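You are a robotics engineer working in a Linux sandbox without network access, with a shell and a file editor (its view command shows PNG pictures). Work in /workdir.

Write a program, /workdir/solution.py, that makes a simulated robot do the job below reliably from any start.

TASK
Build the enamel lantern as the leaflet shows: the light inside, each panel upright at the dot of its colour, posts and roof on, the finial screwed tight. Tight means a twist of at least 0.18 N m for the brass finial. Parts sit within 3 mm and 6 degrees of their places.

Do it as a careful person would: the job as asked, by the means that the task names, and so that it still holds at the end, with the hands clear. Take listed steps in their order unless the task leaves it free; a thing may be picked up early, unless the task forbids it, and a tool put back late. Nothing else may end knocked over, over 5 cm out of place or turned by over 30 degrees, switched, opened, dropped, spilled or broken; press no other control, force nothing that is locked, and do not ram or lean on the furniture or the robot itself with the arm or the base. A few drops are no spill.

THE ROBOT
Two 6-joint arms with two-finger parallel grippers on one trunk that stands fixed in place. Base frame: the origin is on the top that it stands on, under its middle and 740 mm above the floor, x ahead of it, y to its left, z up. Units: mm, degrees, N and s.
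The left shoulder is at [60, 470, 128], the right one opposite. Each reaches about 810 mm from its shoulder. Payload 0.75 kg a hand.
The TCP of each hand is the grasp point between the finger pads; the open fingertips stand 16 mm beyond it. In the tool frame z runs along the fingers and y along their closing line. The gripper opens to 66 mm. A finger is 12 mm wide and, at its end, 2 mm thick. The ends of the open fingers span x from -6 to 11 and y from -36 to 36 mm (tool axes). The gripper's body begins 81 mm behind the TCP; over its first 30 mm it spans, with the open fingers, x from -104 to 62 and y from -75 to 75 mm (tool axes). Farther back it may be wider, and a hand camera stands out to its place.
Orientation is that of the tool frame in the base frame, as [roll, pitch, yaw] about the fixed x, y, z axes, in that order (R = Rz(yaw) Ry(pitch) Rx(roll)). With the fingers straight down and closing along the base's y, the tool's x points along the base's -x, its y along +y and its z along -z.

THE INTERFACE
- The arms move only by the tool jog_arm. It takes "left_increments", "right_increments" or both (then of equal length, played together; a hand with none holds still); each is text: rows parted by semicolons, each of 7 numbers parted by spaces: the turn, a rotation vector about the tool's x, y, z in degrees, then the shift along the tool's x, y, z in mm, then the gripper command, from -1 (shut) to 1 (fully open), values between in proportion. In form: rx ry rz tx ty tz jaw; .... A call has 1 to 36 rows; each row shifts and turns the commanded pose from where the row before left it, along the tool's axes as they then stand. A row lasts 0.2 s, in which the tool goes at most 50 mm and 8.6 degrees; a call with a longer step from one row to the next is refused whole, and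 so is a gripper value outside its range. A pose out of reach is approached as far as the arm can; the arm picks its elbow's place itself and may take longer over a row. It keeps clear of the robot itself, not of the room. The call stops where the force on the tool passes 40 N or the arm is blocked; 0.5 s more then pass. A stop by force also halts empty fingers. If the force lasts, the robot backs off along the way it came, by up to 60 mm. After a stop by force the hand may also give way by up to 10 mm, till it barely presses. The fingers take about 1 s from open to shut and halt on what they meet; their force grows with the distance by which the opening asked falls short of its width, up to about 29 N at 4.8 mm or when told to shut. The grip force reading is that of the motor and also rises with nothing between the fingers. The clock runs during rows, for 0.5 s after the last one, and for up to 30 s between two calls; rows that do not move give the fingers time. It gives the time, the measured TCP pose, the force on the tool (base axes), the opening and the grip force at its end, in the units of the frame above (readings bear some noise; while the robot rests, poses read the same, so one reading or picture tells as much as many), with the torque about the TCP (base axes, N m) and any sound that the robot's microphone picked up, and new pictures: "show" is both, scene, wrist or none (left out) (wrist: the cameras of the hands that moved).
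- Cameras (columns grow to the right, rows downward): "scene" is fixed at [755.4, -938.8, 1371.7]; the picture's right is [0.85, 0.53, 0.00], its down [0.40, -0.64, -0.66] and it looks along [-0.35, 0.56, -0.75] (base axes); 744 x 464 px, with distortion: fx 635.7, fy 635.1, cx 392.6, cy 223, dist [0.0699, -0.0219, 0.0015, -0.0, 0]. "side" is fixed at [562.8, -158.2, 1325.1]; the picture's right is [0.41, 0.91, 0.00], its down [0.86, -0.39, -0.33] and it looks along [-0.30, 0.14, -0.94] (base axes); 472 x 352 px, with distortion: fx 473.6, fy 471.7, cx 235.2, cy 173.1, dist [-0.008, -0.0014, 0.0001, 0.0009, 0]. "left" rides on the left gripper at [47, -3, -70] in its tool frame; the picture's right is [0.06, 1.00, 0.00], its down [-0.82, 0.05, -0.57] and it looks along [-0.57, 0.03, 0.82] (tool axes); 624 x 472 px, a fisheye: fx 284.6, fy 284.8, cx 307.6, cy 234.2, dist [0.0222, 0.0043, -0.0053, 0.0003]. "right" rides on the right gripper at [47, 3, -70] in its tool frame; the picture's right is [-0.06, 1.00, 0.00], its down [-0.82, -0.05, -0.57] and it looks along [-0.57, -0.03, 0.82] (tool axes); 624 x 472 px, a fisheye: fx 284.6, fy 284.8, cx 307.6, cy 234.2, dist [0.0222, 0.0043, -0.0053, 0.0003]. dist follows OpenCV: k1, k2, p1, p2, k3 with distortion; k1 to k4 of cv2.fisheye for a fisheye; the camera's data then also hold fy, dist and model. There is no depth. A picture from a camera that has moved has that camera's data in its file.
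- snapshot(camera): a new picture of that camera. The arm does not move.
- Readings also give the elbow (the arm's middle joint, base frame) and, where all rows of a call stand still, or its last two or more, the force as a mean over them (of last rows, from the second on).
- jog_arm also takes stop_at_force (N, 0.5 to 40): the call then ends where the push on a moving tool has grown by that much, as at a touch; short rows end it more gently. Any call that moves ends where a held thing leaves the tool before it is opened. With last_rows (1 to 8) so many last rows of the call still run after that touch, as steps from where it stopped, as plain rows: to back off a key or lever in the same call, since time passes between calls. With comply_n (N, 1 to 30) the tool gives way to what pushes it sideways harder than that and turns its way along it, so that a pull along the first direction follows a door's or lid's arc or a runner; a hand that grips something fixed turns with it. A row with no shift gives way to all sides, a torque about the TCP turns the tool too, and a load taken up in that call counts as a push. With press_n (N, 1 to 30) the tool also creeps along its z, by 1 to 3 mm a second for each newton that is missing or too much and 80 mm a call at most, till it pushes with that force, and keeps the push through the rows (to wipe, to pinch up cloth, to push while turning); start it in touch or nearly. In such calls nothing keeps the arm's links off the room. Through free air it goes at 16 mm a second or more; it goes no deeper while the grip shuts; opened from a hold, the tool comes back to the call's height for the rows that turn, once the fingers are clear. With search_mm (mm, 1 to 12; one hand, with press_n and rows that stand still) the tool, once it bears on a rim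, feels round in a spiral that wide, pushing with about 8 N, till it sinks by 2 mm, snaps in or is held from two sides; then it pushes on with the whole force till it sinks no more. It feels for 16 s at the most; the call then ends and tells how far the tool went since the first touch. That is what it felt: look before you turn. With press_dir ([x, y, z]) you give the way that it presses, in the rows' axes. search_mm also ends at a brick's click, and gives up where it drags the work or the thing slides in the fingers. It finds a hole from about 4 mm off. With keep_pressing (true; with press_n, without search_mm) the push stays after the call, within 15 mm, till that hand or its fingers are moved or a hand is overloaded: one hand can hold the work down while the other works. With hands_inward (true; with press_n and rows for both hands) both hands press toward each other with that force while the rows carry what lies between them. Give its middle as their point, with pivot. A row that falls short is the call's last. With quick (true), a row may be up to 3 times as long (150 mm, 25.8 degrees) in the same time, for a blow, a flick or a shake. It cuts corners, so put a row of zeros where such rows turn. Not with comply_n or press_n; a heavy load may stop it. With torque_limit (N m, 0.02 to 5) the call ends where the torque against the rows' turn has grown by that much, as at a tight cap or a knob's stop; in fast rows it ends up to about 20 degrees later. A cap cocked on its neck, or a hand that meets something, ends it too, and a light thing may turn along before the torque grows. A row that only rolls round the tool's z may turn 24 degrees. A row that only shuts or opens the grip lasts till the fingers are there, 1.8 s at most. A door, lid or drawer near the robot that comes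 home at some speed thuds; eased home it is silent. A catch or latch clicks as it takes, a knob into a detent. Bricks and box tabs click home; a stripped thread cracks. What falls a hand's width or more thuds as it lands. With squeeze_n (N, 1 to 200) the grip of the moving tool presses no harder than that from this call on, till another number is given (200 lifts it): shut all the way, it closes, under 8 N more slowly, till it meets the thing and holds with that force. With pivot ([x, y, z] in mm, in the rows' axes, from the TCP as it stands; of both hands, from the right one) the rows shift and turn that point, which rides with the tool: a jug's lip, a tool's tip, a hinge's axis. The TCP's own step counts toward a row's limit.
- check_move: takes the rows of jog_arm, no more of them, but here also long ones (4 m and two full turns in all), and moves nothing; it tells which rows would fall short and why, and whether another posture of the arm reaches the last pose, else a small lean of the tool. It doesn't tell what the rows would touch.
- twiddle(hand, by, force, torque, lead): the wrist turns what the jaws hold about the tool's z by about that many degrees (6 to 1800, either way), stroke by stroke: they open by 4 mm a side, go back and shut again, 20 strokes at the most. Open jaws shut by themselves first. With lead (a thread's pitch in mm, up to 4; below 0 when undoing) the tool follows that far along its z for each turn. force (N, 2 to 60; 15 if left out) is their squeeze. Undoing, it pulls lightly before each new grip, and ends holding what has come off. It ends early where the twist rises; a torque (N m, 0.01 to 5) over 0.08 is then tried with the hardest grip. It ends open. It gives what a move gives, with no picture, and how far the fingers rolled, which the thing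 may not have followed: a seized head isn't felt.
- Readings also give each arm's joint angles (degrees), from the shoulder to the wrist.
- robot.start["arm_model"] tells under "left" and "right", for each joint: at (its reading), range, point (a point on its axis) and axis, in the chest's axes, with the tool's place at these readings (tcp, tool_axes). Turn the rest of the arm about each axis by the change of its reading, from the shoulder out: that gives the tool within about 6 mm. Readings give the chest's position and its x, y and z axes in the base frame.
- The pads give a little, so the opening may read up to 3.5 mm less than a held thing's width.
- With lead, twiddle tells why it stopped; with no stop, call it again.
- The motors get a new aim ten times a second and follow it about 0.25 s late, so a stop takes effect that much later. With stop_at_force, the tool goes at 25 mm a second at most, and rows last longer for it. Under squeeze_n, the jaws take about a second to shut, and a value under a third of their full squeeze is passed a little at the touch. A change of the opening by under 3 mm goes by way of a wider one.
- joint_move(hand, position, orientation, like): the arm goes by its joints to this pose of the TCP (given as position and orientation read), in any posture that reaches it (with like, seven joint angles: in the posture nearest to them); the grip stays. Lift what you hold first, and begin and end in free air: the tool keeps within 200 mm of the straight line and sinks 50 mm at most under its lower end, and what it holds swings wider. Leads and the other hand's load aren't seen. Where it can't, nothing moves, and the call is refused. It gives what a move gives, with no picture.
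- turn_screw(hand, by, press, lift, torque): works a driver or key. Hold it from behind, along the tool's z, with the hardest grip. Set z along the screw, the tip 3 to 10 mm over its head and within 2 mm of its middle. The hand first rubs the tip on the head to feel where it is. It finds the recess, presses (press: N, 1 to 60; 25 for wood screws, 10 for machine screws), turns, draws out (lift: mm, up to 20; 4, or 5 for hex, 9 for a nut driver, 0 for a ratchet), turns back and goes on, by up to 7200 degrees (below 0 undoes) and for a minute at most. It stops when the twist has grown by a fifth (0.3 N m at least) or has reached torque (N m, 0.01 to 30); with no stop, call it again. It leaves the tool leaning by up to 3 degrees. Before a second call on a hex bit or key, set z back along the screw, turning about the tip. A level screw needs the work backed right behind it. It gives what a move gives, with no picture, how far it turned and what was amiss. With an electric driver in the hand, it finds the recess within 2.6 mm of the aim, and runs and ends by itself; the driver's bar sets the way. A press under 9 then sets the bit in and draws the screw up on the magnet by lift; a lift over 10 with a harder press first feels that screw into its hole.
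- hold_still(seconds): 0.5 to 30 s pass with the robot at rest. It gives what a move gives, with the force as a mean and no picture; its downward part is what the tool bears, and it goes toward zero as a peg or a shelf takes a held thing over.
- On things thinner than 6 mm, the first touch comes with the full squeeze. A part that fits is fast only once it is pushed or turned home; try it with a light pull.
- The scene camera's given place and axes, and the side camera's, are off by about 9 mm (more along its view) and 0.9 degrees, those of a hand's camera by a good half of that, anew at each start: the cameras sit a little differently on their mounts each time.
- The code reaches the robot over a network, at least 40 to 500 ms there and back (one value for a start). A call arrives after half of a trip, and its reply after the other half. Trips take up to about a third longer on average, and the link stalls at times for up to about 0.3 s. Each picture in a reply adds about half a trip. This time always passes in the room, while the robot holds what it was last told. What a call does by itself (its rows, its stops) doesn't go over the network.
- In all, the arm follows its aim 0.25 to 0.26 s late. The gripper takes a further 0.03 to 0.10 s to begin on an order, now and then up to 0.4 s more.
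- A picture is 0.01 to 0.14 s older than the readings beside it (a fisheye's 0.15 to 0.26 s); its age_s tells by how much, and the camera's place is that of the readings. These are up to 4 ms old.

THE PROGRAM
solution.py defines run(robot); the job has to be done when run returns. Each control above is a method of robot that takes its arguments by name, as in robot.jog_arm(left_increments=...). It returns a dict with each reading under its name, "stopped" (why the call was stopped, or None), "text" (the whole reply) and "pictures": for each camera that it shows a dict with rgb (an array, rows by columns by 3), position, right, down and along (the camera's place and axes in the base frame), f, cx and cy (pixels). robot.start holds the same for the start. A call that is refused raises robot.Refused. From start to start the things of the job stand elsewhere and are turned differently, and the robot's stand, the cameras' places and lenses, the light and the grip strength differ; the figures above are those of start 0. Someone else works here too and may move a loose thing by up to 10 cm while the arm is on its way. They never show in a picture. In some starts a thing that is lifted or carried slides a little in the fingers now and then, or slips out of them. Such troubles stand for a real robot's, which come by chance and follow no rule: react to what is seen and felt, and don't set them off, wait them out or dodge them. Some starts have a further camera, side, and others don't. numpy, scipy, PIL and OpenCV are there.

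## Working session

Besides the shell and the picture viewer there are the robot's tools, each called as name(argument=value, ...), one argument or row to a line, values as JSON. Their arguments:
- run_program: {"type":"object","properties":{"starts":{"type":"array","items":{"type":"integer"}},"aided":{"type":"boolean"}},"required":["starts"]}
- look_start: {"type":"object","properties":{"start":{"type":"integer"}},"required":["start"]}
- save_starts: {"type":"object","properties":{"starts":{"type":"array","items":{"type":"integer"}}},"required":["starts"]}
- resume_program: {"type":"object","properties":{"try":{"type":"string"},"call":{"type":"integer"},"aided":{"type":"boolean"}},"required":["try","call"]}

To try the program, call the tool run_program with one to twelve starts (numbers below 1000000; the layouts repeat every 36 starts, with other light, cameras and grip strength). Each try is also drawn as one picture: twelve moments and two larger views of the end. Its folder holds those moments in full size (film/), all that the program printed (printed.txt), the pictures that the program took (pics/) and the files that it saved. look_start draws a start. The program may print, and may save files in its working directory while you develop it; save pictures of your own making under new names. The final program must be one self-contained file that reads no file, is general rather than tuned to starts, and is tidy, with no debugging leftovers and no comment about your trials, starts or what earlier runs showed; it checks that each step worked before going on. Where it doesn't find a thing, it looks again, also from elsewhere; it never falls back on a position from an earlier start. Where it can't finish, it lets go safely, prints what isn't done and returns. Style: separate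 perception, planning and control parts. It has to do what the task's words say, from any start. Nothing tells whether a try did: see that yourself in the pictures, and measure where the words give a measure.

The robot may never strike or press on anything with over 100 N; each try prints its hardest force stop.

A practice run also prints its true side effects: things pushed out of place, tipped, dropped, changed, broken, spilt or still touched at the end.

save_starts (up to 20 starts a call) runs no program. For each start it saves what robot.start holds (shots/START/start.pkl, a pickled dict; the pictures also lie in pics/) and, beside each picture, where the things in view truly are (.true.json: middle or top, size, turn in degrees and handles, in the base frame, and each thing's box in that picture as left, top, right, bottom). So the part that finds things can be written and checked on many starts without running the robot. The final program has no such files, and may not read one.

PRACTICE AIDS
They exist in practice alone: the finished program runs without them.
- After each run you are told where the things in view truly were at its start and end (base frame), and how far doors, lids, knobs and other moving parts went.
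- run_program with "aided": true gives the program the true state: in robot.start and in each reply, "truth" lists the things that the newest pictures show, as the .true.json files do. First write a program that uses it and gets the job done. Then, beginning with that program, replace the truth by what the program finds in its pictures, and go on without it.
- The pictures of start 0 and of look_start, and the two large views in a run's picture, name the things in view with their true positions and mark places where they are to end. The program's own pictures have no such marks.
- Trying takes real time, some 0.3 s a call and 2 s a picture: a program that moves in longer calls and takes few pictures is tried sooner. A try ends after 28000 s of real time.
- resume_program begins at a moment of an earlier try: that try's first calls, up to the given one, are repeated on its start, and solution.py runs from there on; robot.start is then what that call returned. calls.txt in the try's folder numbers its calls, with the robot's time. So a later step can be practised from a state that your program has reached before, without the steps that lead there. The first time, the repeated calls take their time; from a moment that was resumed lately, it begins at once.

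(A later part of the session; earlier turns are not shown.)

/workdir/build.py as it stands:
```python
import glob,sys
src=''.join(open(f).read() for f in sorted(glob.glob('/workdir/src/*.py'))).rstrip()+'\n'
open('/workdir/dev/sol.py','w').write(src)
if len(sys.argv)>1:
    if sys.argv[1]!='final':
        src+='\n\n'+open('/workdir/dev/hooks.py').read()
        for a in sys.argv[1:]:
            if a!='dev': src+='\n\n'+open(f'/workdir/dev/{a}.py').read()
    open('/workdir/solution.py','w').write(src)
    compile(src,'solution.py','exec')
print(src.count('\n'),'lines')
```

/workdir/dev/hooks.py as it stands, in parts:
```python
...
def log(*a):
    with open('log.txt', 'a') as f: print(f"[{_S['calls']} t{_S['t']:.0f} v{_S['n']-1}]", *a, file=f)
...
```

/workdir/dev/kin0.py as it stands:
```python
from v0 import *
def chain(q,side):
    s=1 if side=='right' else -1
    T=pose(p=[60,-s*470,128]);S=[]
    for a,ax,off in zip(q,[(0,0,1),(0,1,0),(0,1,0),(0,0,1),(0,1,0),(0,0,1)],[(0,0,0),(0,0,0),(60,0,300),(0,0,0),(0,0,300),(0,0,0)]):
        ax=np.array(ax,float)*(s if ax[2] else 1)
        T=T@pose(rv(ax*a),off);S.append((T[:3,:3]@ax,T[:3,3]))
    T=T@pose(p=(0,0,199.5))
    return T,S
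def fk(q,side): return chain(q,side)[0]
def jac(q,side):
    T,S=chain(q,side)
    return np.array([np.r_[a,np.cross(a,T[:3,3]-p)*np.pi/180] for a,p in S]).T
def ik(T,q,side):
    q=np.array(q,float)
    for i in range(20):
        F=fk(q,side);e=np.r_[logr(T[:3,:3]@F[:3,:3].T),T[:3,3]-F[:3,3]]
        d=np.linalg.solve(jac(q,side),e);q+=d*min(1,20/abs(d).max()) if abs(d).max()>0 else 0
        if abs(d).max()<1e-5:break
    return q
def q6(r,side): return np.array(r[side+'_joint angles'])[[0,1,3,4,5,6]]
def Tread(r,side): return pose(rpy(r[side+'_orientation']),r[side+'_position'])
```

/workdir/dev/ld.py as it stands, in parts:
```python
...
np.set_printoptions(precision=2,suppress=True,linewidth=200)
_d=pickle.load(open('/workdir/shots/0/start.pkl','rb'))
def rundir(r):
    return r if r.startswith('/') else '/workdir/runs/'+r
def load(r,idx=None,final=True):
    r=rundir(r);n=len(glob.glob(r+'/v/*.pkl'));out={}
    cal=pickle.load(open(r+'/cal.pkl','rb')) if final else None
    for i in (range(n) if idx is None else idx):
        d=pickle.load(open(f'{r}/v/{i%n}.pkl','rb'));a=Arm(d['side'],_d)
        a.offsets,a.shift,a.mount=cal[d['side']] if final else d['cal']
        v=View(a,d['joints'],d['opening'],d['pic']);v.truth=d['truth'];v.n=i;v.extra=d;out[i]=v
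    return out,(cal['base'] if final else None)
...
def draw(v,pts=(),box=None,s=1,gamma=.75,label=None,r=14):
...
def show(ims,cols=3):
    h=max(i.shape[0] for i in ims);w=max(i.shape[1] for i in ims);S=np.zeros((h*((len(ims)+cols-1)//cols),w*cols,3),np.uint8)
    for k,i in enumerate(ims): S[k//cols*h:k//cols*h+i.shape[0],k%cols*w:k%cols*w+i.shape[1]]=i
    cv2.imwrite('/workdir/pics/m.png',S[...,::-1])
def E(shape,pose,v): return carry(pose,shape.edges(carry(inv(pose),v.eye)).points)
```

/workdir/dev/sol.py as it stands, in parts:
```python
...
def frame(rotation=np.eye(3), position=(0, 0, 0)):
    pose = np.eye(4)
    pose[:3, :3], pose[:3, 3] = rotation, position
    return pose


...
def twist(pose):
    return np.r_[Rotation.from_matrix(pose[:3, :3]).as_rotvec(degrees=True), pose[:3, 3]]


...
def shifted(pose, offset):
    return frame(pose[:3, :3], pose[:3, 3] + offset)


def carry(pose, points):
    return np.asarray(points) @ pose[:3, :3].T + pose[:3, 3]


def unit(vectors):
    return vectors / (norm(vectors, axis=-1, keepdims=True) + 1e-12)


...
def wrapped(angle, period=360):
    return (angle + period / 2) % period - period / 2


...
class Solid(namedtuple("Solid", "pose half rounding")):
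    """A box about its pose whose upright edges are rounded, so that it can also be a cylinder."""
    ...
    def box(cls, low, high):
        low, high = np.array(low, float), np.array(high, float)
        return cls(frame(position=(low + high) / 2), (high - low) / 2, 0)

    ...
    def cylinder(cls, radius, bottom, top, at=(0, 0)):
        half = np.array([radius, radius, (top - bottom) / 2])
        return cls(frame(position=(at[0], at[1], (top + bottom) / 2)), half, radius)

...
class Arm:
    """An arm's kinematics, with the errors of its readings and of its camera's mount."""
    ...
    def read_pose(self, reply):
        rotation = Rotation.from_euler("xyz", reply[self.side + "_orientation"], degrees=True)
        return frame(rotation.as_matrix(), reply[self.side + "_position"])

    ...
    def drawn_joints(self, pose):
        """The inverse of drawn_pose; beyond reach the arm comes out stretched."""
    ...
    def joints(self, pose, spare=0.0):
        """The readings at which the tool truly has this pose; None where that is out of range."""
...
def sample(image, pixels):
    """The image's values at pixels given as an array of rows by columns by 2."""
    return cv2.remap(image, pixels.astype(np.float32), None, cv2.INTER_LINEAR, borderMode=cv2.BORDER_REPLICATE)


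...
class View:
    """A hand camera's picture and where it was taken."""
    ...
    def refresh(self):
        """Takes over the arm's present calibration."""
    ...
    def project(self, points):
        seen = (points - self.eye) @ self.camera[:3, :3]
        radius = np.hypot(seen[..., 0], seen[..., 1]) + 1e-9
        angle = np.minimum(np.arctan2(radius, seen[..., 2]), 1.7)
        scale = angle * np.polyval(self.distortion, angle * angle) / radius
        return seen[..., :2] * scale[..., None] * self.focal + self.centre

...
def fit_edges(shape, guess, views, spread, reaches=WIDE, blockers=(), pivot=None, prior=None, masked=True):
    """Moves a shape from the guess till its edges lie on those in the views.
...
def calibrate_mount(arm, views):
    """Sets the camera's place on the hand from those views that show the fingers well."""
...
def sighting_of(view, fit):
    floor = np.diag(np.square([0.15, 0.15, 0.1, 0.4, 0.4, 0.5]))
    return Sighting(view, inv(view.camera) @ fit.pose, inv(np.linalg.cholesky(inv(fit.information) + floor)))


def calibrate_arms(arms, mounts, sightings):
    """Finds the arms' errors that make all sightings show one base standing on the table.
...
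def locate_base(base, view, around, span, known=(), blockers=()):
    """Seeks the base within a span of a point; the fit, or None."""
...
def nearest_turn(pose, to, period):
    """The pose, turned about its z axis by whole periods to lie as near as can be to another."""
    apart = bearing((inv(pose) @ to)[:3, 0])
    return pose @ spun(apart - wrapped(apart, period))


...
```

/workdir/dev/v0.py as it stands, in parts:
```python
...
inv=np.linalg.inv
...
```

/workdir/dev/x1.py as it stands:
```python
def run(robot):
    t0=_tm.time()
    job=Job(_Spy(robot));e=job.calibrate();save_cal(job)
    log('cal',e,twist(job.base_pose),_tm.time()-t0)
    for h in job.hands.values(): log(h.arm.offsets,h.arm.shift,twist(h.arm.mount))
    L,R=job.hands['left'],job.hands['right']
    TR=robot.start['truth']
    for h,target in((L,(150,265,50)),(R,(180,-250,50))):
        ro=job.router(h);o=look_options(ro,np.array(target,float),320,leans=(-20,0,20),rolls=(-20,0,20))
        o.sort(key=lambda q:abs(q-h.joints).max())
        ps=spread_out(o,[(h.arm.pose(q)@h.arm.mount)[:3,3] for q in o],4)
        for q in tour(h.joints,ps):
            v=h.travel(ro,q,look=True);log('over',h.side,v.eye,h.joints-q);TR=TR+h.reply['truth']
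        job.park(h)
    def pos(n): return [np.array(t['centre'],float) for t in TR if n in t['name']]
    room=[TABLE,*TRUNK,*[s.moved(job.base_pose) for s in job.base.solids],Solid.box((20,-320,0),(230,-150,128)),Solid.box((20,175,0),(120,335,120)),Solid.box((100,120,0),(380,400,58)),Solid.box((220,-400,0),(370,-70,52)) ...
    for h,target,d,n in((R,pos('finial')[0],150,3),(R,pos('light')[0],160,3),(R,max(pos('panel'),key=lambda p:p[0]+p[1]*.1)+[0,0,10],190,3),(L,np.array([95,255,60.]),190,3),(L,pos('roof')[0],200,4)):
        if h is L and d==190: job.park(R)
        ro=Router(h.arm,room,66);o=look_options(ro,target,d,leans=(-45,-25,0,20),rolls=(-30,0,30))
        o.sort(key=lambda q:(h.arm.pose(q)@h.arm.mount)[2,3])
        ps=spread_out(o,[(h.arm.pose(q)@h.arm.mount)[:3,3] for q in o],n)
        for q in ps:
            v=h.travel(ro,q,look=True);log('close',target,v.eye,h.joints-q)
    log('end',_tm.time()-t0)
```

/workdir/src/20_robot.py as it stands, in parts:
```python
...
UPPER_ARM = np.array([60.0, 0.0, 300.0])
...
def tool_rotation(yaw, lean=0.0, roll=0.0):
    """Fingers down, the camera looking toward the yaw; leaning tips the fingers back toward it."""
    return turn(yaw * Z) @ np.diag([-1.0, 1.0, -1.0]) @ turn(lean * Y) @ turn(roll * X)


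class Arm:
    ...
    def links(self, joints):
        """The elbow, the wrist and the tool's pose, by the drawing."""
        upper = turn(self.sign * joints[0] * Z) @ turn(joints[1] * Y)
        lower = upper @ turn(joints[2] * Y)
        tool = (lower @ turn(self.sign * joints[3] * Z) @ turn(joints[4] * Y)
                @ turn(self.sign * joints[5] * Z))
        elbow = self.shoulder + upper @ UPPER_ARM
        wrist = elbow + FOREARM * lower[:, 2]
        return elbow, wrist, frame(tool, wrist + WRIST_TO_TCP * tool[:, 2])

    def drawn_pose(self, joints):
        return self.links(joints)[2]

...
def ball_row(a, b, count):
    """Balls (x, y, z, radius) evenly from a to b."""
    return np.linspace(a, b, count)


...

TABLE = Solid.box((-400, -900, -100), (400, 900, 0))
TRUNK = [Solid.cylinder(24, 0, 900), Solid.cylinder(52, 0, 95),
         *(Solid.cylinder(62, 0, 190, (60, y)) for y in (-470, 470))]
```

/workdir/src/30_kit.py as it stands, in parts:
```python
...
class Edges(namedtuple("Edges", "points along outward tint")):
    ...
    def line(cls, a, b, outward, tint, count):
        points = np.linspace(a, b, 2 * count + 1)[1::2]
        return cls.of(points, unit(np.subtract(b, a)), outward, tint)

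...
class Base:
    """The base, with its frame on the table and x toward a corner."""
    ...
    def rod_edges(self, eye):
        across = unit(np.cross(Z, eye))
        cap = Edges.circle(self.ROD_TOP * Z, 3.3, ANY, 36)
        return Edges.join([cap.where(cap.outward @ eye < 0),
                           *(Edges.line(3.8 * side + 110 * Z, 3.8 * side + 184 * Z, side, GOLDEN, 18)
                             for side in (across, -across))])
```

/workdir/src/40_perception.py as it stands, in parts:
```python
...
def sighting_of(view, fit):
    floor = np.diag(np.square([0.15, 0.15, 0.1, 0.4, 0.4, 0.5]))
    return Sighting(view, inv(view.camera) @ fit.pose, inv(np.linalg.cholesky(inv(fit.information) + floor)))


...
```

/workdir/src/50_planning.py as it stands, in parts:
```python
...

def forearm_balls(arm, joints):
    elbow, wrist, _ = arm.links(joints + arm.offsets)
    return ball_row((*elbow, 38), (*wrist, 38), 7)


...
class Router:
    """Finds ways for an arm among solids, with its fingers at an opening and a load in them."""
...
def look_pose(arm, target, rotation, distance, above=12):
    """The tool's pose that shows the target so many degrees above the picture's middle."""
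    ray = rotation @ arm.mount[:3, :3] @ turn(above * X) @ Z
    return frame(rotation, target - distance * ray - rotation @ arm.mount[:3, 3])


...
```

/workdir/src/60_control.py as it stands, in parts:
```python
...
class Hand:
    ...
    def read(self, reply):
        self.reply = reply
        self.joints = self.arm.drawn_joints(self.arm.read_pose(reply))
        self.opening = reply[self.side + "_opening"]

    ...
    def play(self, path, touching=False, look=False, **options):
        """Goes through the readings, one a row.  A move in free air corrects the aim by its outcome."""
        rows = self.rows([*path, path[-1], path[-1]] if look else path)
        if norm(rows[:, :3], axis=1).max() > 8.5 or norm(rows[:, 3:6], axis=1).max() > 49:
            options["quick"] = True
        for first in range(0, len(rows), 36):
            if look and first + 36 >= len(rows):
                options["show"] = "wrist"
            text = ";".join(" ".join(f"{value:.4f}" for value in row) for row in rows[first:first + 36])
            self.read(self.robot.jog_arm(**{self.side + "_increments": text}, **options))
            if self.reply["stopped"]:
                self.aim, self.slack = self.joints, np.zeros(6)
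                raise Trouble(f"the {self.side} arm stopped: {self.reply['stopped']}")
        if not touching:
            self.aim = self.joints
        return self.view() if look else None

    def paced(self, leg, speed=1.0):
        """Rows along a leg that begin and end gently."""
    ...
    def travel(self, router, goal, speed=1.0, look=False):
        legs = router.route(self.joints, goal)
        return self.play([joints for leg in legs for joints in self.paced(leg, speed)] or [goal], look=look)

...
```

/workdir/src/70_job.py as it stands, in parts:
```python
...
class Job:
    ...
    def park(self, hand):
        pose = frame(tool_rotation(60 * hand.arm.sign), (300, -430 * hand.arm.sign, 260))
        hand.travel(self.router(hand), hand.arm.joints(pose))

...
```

View /workdir/pics/m.png

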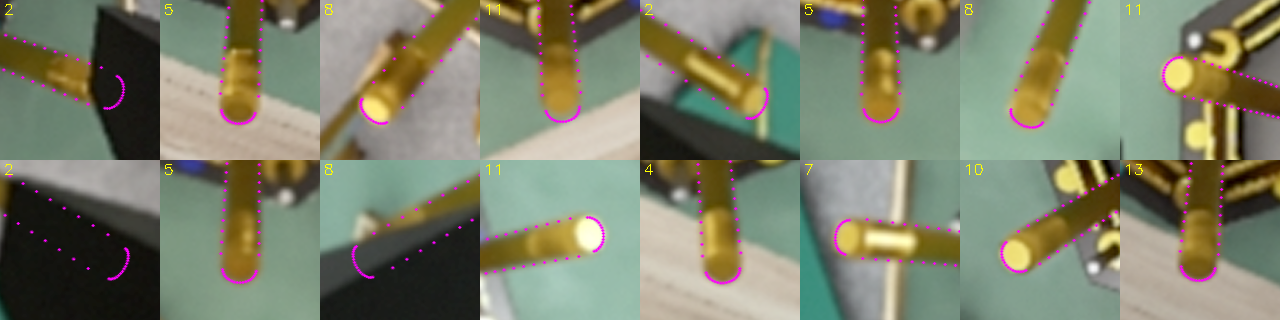

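```bash
cd /workdir; sed -i 's/Edges.line(3.8 \* side + 110 \* Z, 3.8 \* side + 184 \* Z/Edges.line(3.65 * side + 110 * Z, 3.65 * side + 184 * Z/; s/self.ROD_TOP \* Z, 3.3, ANY/self.ROD_TOP * Z, 3.1, ANY/' src/30_kit.py; python3 build.py; cd dev; cat > t16.py <<'E'
from ld import *
import kin0
B=Base();D=[]
for r in(4,22,29):
    L=pickle.load(open(f'../runs/007_start{r}/log.pkl','rb'));d=pickle.load(open(f'../shots/{r}/start.pkl','rb'))
    for s in('left','right'):
        a=Arm(s,d);LL=[l for l in L if l['side']==s]
        vs=[View(a,a.drawn_joints(a.read_pose(l['read'])),l['read'][s+'_opening'],l['pic']) for l in LL]
        calibrate_mount(a,[v for v in vs if v.opening>60]);m0=a.mount.copy()
        fs=[(v,locate_base(B,v,np.array([230,0,0]),130)) for v in vs if v.opening>60];fs=[x for x in fs if x[1]]
        S=[sighting_of(v,f._replace(pose=nearest_turn(f.pose,fs[0][1].pose,60))) for v,f in fs]
        b,e=calibrate_arms([a],[a.mount],S);X_=[]
        for v,l in zip(vs,LL):
            v.refresh();f=fit_edges(B,b,[v],[1,1,1,3,3,3],(5,4,3,2,1.5,1.5))
            sd=np.sqrt(np.diag(inv(f.information)))
            if f.share>.7 and sd[:2].max()<.08 and v.joints[2]>13:
                qc=a.drawn_joints(frame(l['cmd'][1],l['cmd'][0]))
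                X_.append(dict(q=v.joints,T=inv(v.camera)@f.pose,cov=inv(f.information),lag=wrapped(qc-v.joints)))
        D.append((s,a,m0,b,X_));print(r,s,len(X_))
pickle.dump(D,open('d16.pkl','wb'))
E
python3 t16.py; cat > t17.py <<'E'
from ld import *
import kin0
D=pickle.load(open('d16.pkl','rb'))
def grav(q,s):
    T,S=kin0.chain(q,s);pts=[((S[1][1]+S[2][1])/2,.8,2),((S[2][1]+S[4][1])/2,.8,3),(S[4][1]*.55+T[:3,3]*.45,.9,6),(carry(T,(-70,0,-120)),.12,6)]
    return np.array([sum(np.cross(p-S[j][1],[0,0,-9.8*m])@S[j][0] for p,m,k in pts if j<k)/1000 for j in range(6)])
def run(use,verbose=False):
  RES=[];PAR=[]
  for s,a,m0,b,X_ in D:
    ml=np.median([o['lag'] for o in X_],0);J=[];r=[];Wt=[]
    for o in X_:
        q=o['q'];g=grav(q,s);T,S=kin0.chain(q+a.offsets,s);C=shifted(T,a.shift)@a.mount;Bm=C@o['T'];e=twist(inv(b)@Bm)
        def col(w,p,v=np.zeros(3)):
            return np.r_[b[:3,:3].T@w,b[:3,:3].T@(np.cross(w,b[:3,3]-p)*np.pi/180+v)]
        jq=np.array([col(*S[j]) for j in range(6)]).T;z=np.zeros(3)
        blocks=dict(off=(jq,2),shift=(np.array([col(z,z,e_) for e_ in np.eye(3)]).T,3),yaw=(col(Z,b[:3,3])[:,None],2),
          mount=(np.array([col(C[:3,k],C[:3,3]) for k in range(3)]+[col(z,z,C[:3,k]) for k in range(3)]).T,np.array([.2,.2,.2,1,1,1])),
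          sag=(jq*g,.5),back=(jq*np.tanh(g/.05),.3),dirn=(jq*np.tanh((o['lag']-ml)/.2),.2),gain=(jq*q/100,1),harm=(np.c_[jq*np.sin(np.radians(q)),jq*np.cos(np.radians(q))],.5),
          tilt=(np.array([col(X,S[0][1]),col(Y,S[0][1])]).T,.5),link=(np.array([col(z,z,unit(S[2][1]-S[1][1])),col(z,z,unit(S[4][1]-S[2][1]))]).T,2),
          skew=(np.array([col(np.cross(S[j][0],S[j+1][0]),S[j+1][1]) for j in(0,2,3,4)]).T,.5))
        keys=['off','shift','yaw','mount']+use
        J.append(np.hstack([blocks[k][0] for k in keys]));r.append(e);pr=np.concatenate([np.ones(blocks[k][0].shape[1])*blocks[k][1] for k in keys])
        Wt.append(inv(np.linalg.cholesky(o['cov']+np.diag([.08,.08,.05,.25,.25,.3])**2)))
    J=np.array(J);r=np.array(r);Wt=np.array(Wt);A=Wt@J;y=(Wt@r[...,None])[...,0];loo=[]
    def solve(m): return -np.linalg.solve(np.einsum('nij,nik->jk',A[m],A[m])+np.diag(1/pr**2),np.einsum('nij,ni->j',A[m],y[m]))
    for k in range(len(r)): loo.append(r[k]+J[k]@solve(np.arange(len(r))!=k))
    RES+=loo;PAR.append(solve(np.ones(len(r),bool))[16:])
  print(use,1.48*np.median(abs(np.array(RES)),0),np.std(RES,0))
  if verbose: print(np.array(PAR))
run([])
for k in('sag','back','dirn','gain','harm','tilt','link','skew'): run([k])
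run(['sag','dirn','tilt'],True);run(['sag','back','dirn','gain','tilt','link','skew'])
E
python3 t17.py
```

```text
932 lines
4 left 15
4 right 17
22 left 15
22 right 14
29 left 14
29 right 17
[] [0.07 0.09 0.05 0.3  0.22 0.31] [0.1  0.1  0.06 0.29 0.26 0.34]
['sag'] [0.08 0.09 0.05 0.3  0.22 0.33] [0.1  0.1  0.06 0.28 0.25 0.36]
['back'] [0.07 0.08 0.06 0.32 0.24 0.32] [0.1  0.1  0.06 0.32 0.27 0.34]
['dirn'] [0.08 0.08 0.05 0.31 0.26 0.34] [0.1  0.1  0.06 0.31 0.28 0.35]
['gain'] [0.08 0.08 0.05 0.29 0.2  0.32] [0.1  0.1  0.06 0.29 0.27 0.35]
['harm'] [0.08 0.08 0.05 0.27 0.22 0.33] [0.11 0.1  0.06 0.3  0.29 0.38]
['tilt'] [0.06 0.09 0.05 0.25 0.21 0.32] [0.1  0.09 0.06 0.27 0.23 0.31]
['link'] [0.07 0.09 0.06 0.3  0.21 0.38] [0.1  0.1  0.06 0.29 0.26 0.34]
['skew'] [0.07 0.09 0.05 0.26 0.19 0.31] [0.1  0.1  0.06 0.28 0.25 0.34]
['sag', 'dirn', 'tilt'] [0.07 0.09 0.05 0.28 0.23 0.31] [0.1  0.1  0.06 0.3  0.26 0.34]
[[-0.   -0.   -0.03  0.01  0.22  0.04  0.02 -0.02 -0.01  0.02 -0.    0.01 -0.12 -0.03]
 [-0.   -0.02 -0.13  0.07  0.09 -0.11  0.03  0.01  0.01  0.   -0.01  0.06  0.25 -0.13]
 [-0.   -0.01  0.05  0.09  0.2  -0.11 -0.01  0.01 -0.   -0.01 -0.    0.01 -0.01  0.1 ]
 [-0.   -0.01 -0.18 -0.01  0.2  -0.02 -0.01  0.    0.02  0.01  0.02 -0.02 -0.15 -0.13]
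 [-0.    0.03 -0.03  0.31 -0.15 -0.04 -0.01 -0.01  0.03 -0.02  0.02  0.02  0.07 -0.24]
 [-0.   -0.01 -0.07 -0.21 -0.09 -0.07 -0.02 -0.01  0.   -0.01 -0.01 -0.   -0.09 -0.03]]
['sag', 'back', 'dirn', 'gain', 'tilt', 'link', 'skew'] [0.08 0.09 0.06 0.31 0.3  0.31] [0.11 0.1  0.06 0.37 0.31 0.35]
```

```bash
cd /workdir; python3 - <<'E'
import re
def sub(f,a,b):
    s=open(f).read();assert a in s,(f,a);open(f,'w').write(s.replace(a,b))
sub('src/20_robot.py','''        """The elbow, the wrist and the tool's pose, by the drawing."""''','''        """The upper arm's corner, the elbow, the wrist and the tool's pose, by the drawing."""''')
sub('src/20_robot.py','''        return elbow, wrist, frame(tool''','''        return self.shoulder + UPPER_ARM[2] * upper[:, 2], elbow, wrist, frame(tool''')
sub('src/20_robot.py','self.links(joints)[2]','self.links(joints)[-1]')
sub('src/20_robot.py','''TABLE = Solid.box((-400, -900, -100), (400, 900, 0))
TRUNK = [Solid.cylinder(24, 0, 900), Solid.cylinder(52, 0, 95),
         *(Solid.cylinder(62, 0, 190, (60, y)) for y in (-470, 470))]
''','''TABLE = Solid.box((-440, -650, -100), (375, 650, 0))
FIXTURES = [Solid.cylinder(24, 0, 900), Solid.cylinder(52, 0, 95),  # the trunk and its foot
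            *(Solid.cylinder(70, 0, 190, (60, y)) for y in (-470, 470)),  # the shoulders
            *(Solid.cylinder(112, 0, 22, (60, y)) for y in (-470, 470)),  # their feet
            Solid.box((-440, -230, 0), (-100, 230, 320)),  # the leaflet
            Solid.box((-500, 640, 0), (900, 700, 900)), Solid.box((-500, -900, 0), (-300, 700, 900))]  # walls
''')
sub('src/50_planning.py','''    elbow, wrist, _ = arm.links(joints + arm.offsets)
    return ball_row((*elbow, 38), (*wrist, 38), 7)''','''    corner, elbow, wrist, _ = arm.links(joints + arm.offsets)
    return np.vstack([(*corner, 34), ball_row((*elbow, 42), (*wrist, 36), 7)])''')
sub('src/50_planning.py','forearm_balls','link_balls')
sub('src/70_job.py','*TRUNK','*FIXTURES')
sub('src/60_control.py','[*path, path[-1], path[-1]] if look else path','[*path, *[path[-1]] * 5] if look else path')
sub('src/40_perception.py','[0.15, 0.15, 0.1, 0.4, 0.4, 0.5]','[0.09, 0.09, 0.06, 0.3, 0.3, 0.35]')
sub('dev/x1.py','*TRUNK','*FIXTURES')
sub('dev/x1.py','''    log('end',''','''    job.park(L)
    ro=Router(R.arm,room,66);T=frame(tool_rotation(0),(260,-90,230));R.travel(ro,R.arm.joints(T))
    lo=Router(L.arm,room,66)
    for yaw in(0,-60,90):
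        R.play(R.paced([R.joints,R.arm.joints(frame(tool_rotation(yaw),(260,-90,230)))]))
        v=L.travel(lo,L.arm.joints(look_pose(L.arm,np.array([290,-90,330.]),tool_rotation(-90,-62),300,6)),look=True);log('grip',v.n)
        _pk.dump(R.pose,open(f'tool{v.n}.pkl','wb'))
    log('end',''')
sub('dev/x1.py',"pos('light')[0],160,3)","pos('light')[0],160,4)")
E
python3 build.py x1; cd dev; python3 - <<'E'
from ld import *
L=Arm('left',_d);R=Arm('right',_d)
T=look_pose(L,np.array([290,-90,330.]),tool_rotation(-90,-62),300,6);print(T[:3,3],L.drawn_joints(T))
for y in(0,-60,90):print(R.joints(frame(tool_rotation(y),(260,-90,230))))
for p,l in((-90,-50),(-100,-45),(-110,-50)):
  for z in (330,300,270):
    T=look_pose(L,np.array([290,-90,z]),tool_rotation(p,l),300,-6);print(p,l,z,T[:3,3],L.drawn_joints(T))
E
```

```text
1000 linesTraceback (most recent call last):
  File "<stdin>", line 2, in <module>
NameError: name '_d' is not defined. Did you mean: 'id'?
```

```bash
cd /workdir/dev; sed -i 's/_d=pickle/D0=pickle/; s/Arm(d\[.side.\],_d)/Arm(d["side"],D0)/' ld.py;  python3 - <<'E'
from ld import *
L=Arm('left',D0);R=Arm('right',D0)
for y in(0,-60,90):print(R.joints(frame(tool_rotation(y),(260,-90,230))))
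for p,l in((-90,-62),(-90,-50),(-100,-45),(-120,-50),(-120,-62)):
  for z in (330,290):
    T=look_pose(L,np.array([290,-90,z]),tool_rotation(p,l),300,6);print(p,l,z,T[:3,3],L.drawn_joints(T))
E
```

```text
[62.24 13.93 71.34  0.   94.73 62.24]
[ 62.24  13.93  71.34   0.    94.73 122.24]
[ 62.24  13.93  71.34   0.    94.73 -27.76]
-90 -62 330 [284.15 125.71 333.28] [ 36.87 -15.01 106.22  57.03  57.34 -71.8 ]
-90 -62 290 [284.15 125.71 293.28] [ 36.87 -14.34 113.27  61.62  53.4  -79.87]
-90 -50 330 [284.15 120.31 378.06] [ 41.29  -9.96  85.99  37.66  70.41 -50.71]
-90 -50 290 [284.15 120.31 338.06] [ 41.29 -11.3   95.1   39.69  64.33 -55.98]
-100 -45 330 [319.9  113.22 396.21] [ 37.45   4.01  63.61  38.89  88.15 -55.18]
-100 -45 290 [319.9  113.22 356.21] [ 37.45   1.28  75.09  39.4   81.36 -60.73]
-120 -50 330 [390.09  95.06 378.06] [ 30.83  40.06  11.31  56.39 113.12 -58.14]
-120 -50 290 [390.09  95.06 338.06] [ 30.83  27.09  43.74  51.43 101.58 -74.59]
-120 -62 330 [392.79  99.73 333.28] [ 27.35  24.28  56.09  62.66  96.82 -82.69]
-120 -62 290 [392.79  99.73 293.28] [ 27.35  23.34  65.28  62.03  92.99 -90.02]
```

run_program(
  starts=[28,5,24],
  aided=true,
)

```text
start 28: the program ran to its end; ended at 194 s after 50 calls; force stops 0; side effects: none; picture: runs/010_start28/film.png
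truly, at the start (base frame, mm): lantern base middle [180.0, -25.0, 94.0], turned 86.0 degrees; blue crane panel middle [200.0, -280.0, 67.0], turned 90.0 degrees; teal pine panel middle [125.0, -190.0, 67.0], turned 90.0 degrees; yellow blossom panel middle [50.0, -280.0, 67.0], turned 90.0 degrees; blue crane panel middle [50.0, -190.0, 67.0], turned 90.0 degrees; teal pine panel middle [200.0, -190.0, 67.0], turned 90.0 degrees; yellow blossom panel middle [125.0, -280.0, 67.0], turned 90.0 degrees; red lantern post middle [95.0, 195.0, 63.0], turned 90.0 degrees; red lantern post middle [95.0, 255.0, 63.0], turned 90.0 degrees; red lantern post middle [95.0, 315.0, 63.0], turned 90.0 degrees; red lantern post middle [40.0, 195.0, 63.0], turned 90.0 degrees; red lantern post middle [40.0, 255.0, 63.0], turned 90.0 degrees; red lantern post middle [40.0, 315.0, 63.0], turned 90.0 degrees; cream ring light middle [265.0, -357.0, 19.0], turned 168.0 degrees; green lantern roof middle [239.0, 251.0, 34.0], turned 81.0 degrees; brass finial middle [337.0, -192.0, 20.0], turned 16.0 degrees
truly, at the end (base frame, mm): lantern base middle [180.0, -25.0, 94.0], turned 86.0 degrees; blue crane panel middle [200.0, -280.0, 67.0], turned 90.0 degrees; teal pine panel middle [125.0, -190.0, 67.0], turned 90.0 degrees; yellow blossom panel middle [50.0, -280.0, 67.0], turned 90.0 degrees; blue crane panel middle [50.0, -190.0, 67.0], turned 90.0 degrees; teal pine panel middle [200.0, -190.0, 67.0], turned 90.0 degrees; yellow blossom panel middle [125.0, -280.0, 67.0], turned 90.0 degrees; red lantern post middle [95.0, 195.0, 63.0], turned 90.0 degrees; red lantern post middle [95.0, 255.0, 63.0], turned 90.0 degrees; red lantern post middle [95.0, 315.0, 63.0], turned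 90.0 degrees; red lantern post middle [40.0, 195.0, 63.0], turned 90.0 degrees; red lantern post middle [40.0, 255.0, 63.0], turned 90.0 degrees; red lantern post middle [40.0, 315.0, 63.0], turned 90.0 degrees; cream ring light middle [265.0, -357.0, 19.0], turned 168.0 degrees; green lantern roof middle [239.0, 251.0, 34.0], turned 81.0 degrees; brass finial middle [337.0, -192.0, 20.0], turned 16.0 degrees

start 5: the program ran to its end; ended at 187 s after 49 calls; force stops 0; side effects: none; picture: runs/010_start5/film.png
truly, at the start (base frame, mm): lantern base middle [174.0, -13.0, 94.0], turned 87.0 degrees; blue crane panel middle [203.0, -279.0, 67.0], turned 90.0 degrees; teal pine panel middle [128.0, -189.0, 67.0], turned 90.0 degrees; yellow blossom panel middle [53.0, -280.0, 67.0], turned 90.0 degrees; blue crane panel middle [53.0, -190.0, 67.0], turned 90.0 degrees; teal pine panel middle [203.0, -189.0, 67.0], turned 90.0 degrees; yellow blossom panel middle [128.0, -279.0, 67.0], turned 90.0 degrees; red lantern post middle [95.0, 195.0, 63.0], turned 90.0 degrees; red lantern post middle [95.0, 255.0, 63.0], turned 90.0 degrees; red lantern post middle [95.0, 315.0, 63.0], turned 90.0 degrees; red lantern post middle [40.0, 195.0, 63.0], turned 90.0 degrees; red lantern post middle [40.0, 255.0, 63.0], turned 90.0 degrees; red lantern post middle [40.0, 315.0, 63.0], turned 90.0 degrees; cream ring light middle [304.0, -334.0, 25.0], turned -173.0 degrees; green lantern roof middle [204.0, 224.0, 34.0], turned 87.0 degrees; brass finial middle [339.0, -132.0, 13.0], turned 116.0 degrees
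truly, at the end (base frame, mm): lantern base middle [174.0, -13.0, 94.0], turned 87.0 degrees; blue crane panel middle [203.0, -279.0, 67.0], turned 90.0 degrees; teal pine panel middle [128.0, -189.0, 67.0], turned 90.0 degrees; yellow blossom panel middle [53.0, -280.0, 67.0], turned 90.0 degrees; blue crane panel middle [53.0, -190.0, 67.0], turned 90.0 degrees; teal pine panel middle [203.0, -189.0, 67.0], turned 90.0 degrees; yellow blossom panel middle [128.0, -279.0, 67.0], turned 90.0 degrees; red lantern post middle [95.0, 195.0, 63.0], turned 90.0 degrees; red lantern post middle [95.0, 255.0, 63.0], turned 90.0 degrees; red lantern post middle [95.0, 315.0, 63.0], turned 90.0 degrees; red lantern post middle [40.0, 195.0, 63.0], turned 90.0 degrees; red lantern post middle [40.0, 255.0, 63.0], turned 90.0 degrees; red lantern post middle [40.0, 315.0, 63.0], turned 90.0 degrees; cream ring light middle [304.0, -334.0, 25.0], turned -173.0 degrees; green lantern roof middle [204.0, 224.0, 34.0], turned 87.0 degrees; brass finial middle [339.0, -132.0, 13.0], turned 116.0 degrees

start 24: the program crashed; ended at 94 s after 26 calls; force stops 0; side effects: none; picture: runs/010_start24/film.png
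truly, at the start (base frame, mm): lantern base middle [260.0, 26.0, 94.0], turned 81.0 degrees; blue crane panel middle [207.0, -273.0, 67.0], turned 92.0 degrees; teal pine panel middle [128.0, -186.0, 67.0], turned 92.0 degrees; yellow blossom panel middle [57.0, -279.0, 67.0], turned 92.0 degrees; blue crane panel middle [53.0, -189.0, 67.0], turned 92.0 degrees; teal pine panel middle [203.0, -183.0, 67.0], turned 92.0 degrees; yellow blossom panel middle [132.0, -276.0, 67.0], turned 92.0 degrees; red lantern post middle [95.0, 195.0, 63.0], turned 90.0 degrees; red lantern post middle [95.0, 255.0, 63.0], turned 90.0 degrees; red lantern post middle [95.0, 315.0, 63.0], turned 90.0 degrees; red lantern post middle [40.0, 195.0, 63.0], turned 90.0 degrees; red lantern post middle [40.0, 255.0, 63.0], turned 90.0 degrees; red lantern post middle [40.0, 315.0, 63.0], turned 90.0 degrees; cream ring light middle [270.0, -326.0, 26.0], turned -135.0 degrees; green lantern roof middle [220.0, 255.0, 34.0], turned 90.0 degrees; brass finial middle [331.0, -126.0, 20.0], turned 22.0 degrees
truly, at the end (base frame, mm): lantern base middle [260.0, 26.0, 94.0], turned 81.0 degrees; blue crane panel middle [207.0, -273.0, 67.0], turned 92.0 degrees; teal pine panel middle [128.0, -186.0, 67.0], turned 92.0 degrees; yellow blossom panel middle [57.0, -279.0, 67.0], turned 92.0 degrees; blue crane panel middle [53.0, -189.0, 67.0], turned 92.0 degrees; teal pine panel middle [203.0, -183.0, 67.0], turned 92.0 degrees; yellow blossom panel middle [132.0, -276.0, 67.0], turned 92.0 degrees; red lantern post middle [95.0, 195.0, 63.0], turned 90.0 degrees; red lantern post middle [95.0, 255.0, 63.0], turned 90.0 degrees; red lantern post middle [95.0, 315.0, 63.0], turned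 90.0 degrees; red lantern post middle [40.0, 195.0, 63.0], turned 90.0 degrees; red lantern post middle [40.0, 255.0, 63.0], turned 90.0 degrees; red lantern post middle [40.0, 315.0, 63.0], turned 90.0 degrees; cream ring light middle [270.0, -326.0, 26.0], turned -135.0 degrees; green lantern roof middle [220.0, 255.0, 34.0], turned 90.0 degrees; brass finial middle [331.0, -126.0, 20.0], turned 22.0 degrees
Traceback (most recent call last):
  File "solution.py", line 990, in run
    ps=spread_out(o,[(h.arm.pose(q)@h.arm.mount)[:3,3] for q in o],n)
  File "solution.py", line 789, in spread_out
    return [options[k] for k in chosen]
            ~~~~~~~^^^
IndexError: list index out of range
```

```bash
cd /workdir/dev; head -qn1 ../runs/010*/log.txt; grep -h grip ../runs/010_start28/log.txt; grep -h close ../runs/010_start28/log.txt | cut -c1-48 | tr '\n' ' ';grep -h close ../runs/010_start5/log.txt | cut -c1-18 | tr '\n' ' '; cat > t18.py <<'E'
from ld import *
ims=[]
for r,ids in(('010_start28',(39,40)),):
  V,b=load(r)
  for i in sorted(int(f.split('tool')[1][:-4]) for f in glob.glob(rundir(r)+'/tool*.pkl')):
    v=V[i];T=pickle.load(open(rundir(r)+f'/tool{i}.pkl','rb'));k=len(ims)
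    a=np.arange(-150,100,.6);z=np.arange(-220,30,.6);A,Zz=np.meshgrid(a,z)
    P=np.stack([A,0*A,Zz],-1) if k<2 else np.stack([0*A,A+25,Zz],-1)
    im=(255*(sample(v.rgb,v.project(carry(T,P)))/255.)**.5).astype(np.uint8)
    for t in range(-150,100,25): cv2.line(im,(int((t+150)/.6),0),(int((t+150)/.6),999),(255,0,0) if t else (0,255,0),1)
    for t in range(-200,30,25): cv2.line(im,(0,int((t+220)/.6)),(999,int((t+220)/.6)),(255,0,0) if t else (0,255,0),1)
    print(carry(inv(T),v.eye));ims.append(im)
show(ims,3)
E
python3 t18.py
```

```text
[16 t56 v15] cal [ 1.69  1.02  0.61  1.7   2.81  1.09 49.86 11.87  8.71  9.66  2.47  2.65] [  0.    -0.    21.05 264.92  24.87  -0.  ] 69.66743588447571
[14 t51 v13] cal [3.2  2.21 3.49 2.08 2.58 1.88 0.99 1.74 0.82 0.84 9.7  5.74] [  0.     0.    25.37 176.65 -25.1   -0.  ] 61.715259313583374
[14 t52 v13] cal [ 2.61  0.92  3.01  1.95  3.9  15.55  1.79  0.67  1.47  0.73  1.72  1.32] [ -0.    -0.    27.26 168.22 -11.32  -0.  ] 62.83912205696106
[46 t184 v39] grip 39
[48 t188 v40] grip 40
[50 t194 v41] grip 41
[25 t91 v22] close [ 337. -192.   20.] [ 404.4   [26 t96 v23] close [ 337. -192.   20.] [ 285.96  [27 t100 v24] close [ 337. -192.   20.] [ 307.07 [28 t104 v25] close [ 265. -357.   19.] [ 203.85 [29 t108 v26] close [ 265. -357.   19.] [ 234.52 [30 t116 v27] close [ 265. -357.   19.] [ 320.35 [31 t119 v28] close [ 265. -357.   19.] [ 261.57 [32 t123 v29] close [ 200. -190.   77.] [ 381.52 [33 t129 v30] close [ 200. -190.   77.] [ 108.77 [34 t134 v31] close [ 200. -190.   77.] [244.31  [36 t143 v32] close [ 95. 255.  60.] [224.6  171 [37 t149 v33] close [ 95. 255.  60.] [ 35.05 217 [38 t154 v34] close [ 95. 255.  60.] [178.21 328 [39 t157 v35] close [239. 251.  34.] [244.13 413 [40 t161 v36] close [239. 251.  34.] [221.7  127 [41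 t167 v37] close [239. 251.  34.] [404.38 244 [42 t172 v38] close [239. 251.  34.] [ 90.46 247 [25 t93 v22] close [26 t96 v23] close [27 t100 v24] clos [28 t104 v25] clos [29 t110 v26] clos [30 t113 v27] clos [31 t120 v28] clos [32 t127 v29] clos [33 t131 v30] clos [35 t138 v31] clos [36 t144 v32] clos [37 t148 v33] clos [38 t153 v34] clos [39 t158 v35] clos [40 t163 v36] clos [41 t166 v37] clos [-13.29 300.38 -93.32]
[ 249.48  169.05 -104.22]
[-301.57  -20.92  -91.85]
```

View /workdir/pics/m.png

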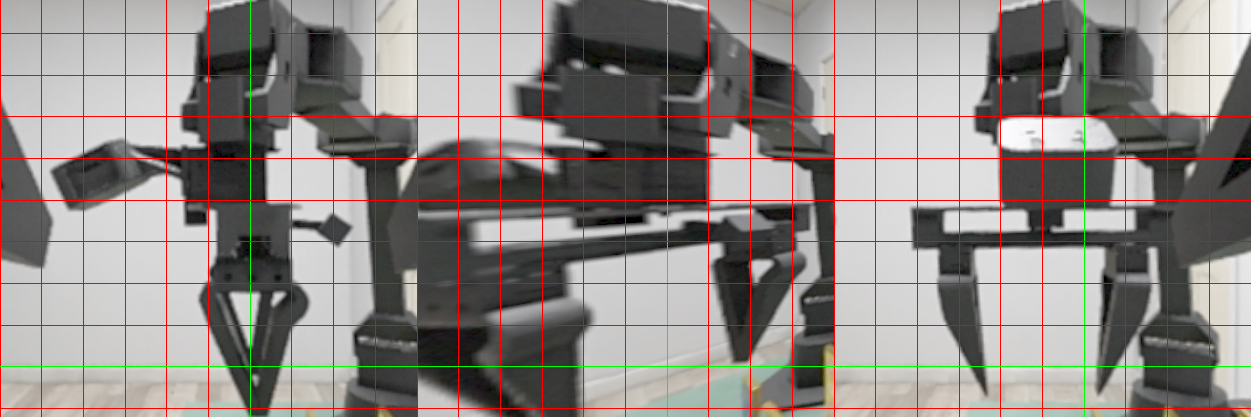

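```bash
cd /workdir/dev; cat > t15.py <<'E'
from ld import *
import sys
B=Base();ims=[]
for r in('010_start24','010_start28','010_start5'):
    V,b=load(r,final=False);n=4 if r=='010_start24' else 2
    arms={s:[v.arm for v in V.values() if v.arm.side==s][0] for s in('right','left')}
    print([(i,v.arm.side[0]) for i,v in V.items()][:18])
    for v in V.values(): v.arm=arms[v.arm.side]
    vs=[V[i] for i in range(2,n+12)]
    for s,a in arms.items(): calibrate_mount(a,[v for v in vs if v.arm is a])
    b=pickle.load(open(f'../runs/{r}/cal.pkl','rb'))['base']
    for v in vs:
        f=locate_base(B,v,b[:3,3],70)
        if f: print(v.n,round(f.share,2),f.count,twist(nearest_turn(f.pose,b,60)))
        if r=='010_start24' and v.n in(2,3,10,11,12,13): ims.append(draw(v,[(E(B,f.pose,v),(255,0,255))] if f else [],s=.68,r=8))
show(ims,3)
E
python3 t15.py | head -16
```

```text
[(0, 'r'), (1, 'l'), (2, 'r'), (3, 'r'), (4, 'r'), (5, 'r'), (6, 'r'), (7, 'r'), (8, 'l'), (9, 'l'), (10, 'l'), (11, 'l'), (12, 'l'), (13, 'l'), (14, 'l'), (15, 'l'), (16, 'l'), (17, 'l')]
2 0.82 476 [ -1.31   0.64  20.41 261.03  15.96  -3.54]
3 0.8 467 [ -0.82   0.18  19.89 263.32  17.85  -0.36]
4 0.82 482 [ -1.28  -0.19  19.58 264.73  15.68   0.85]
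5 0.8 465 [ -1.74   0.48  20.14 262.52  15.56  -2.52]
6 0.87 525 [ -0.19  -0.23  19.27 264.41  21.34   2.77]
7 0.87 509 [ -0.28   0.23  19.61 265.29  22.12   0.28]
8 0.84 420 [  4.6   -1.14  23.95 269.27  53.01  -8.41]
9 0.74 306 [  3.11  -1.23  23.92 275.21  57.25  -8.46]
10 0.63 361 [ -1.12   0.83  24.75 264.63  46.61  -7.24]
11 0.84 488 [  3.35   0.78  22.95 257.77  48.65 -12.69]
12 0.86 505 [  1.91  -0.77  24.5  271.61  45.08  -2.99]
13 0.91 530 [  2.79  -2.09  25.4  270.61  48.88   1.93]
14 0.88 511 [ -0.77  -1.76  25.08 284.73  32.08   6.68]
15 0.88 514 [  2.49  -1.63  25.89 272.47  37.33  -2.31]
[(0, 'r'), (1, 'l'), (2, 'r'), (3, 'r'), (4, 'r'), (5, 'r'), (6, 'r'), (7, 'r'), (8, 'l'), (9, 'l'), (10, 'l'), (11, 'l'), (12, 'l'), (13, 'l'), (14, 'l'), (15, 'l'), (16, 'l'), (17, 'l')]
```

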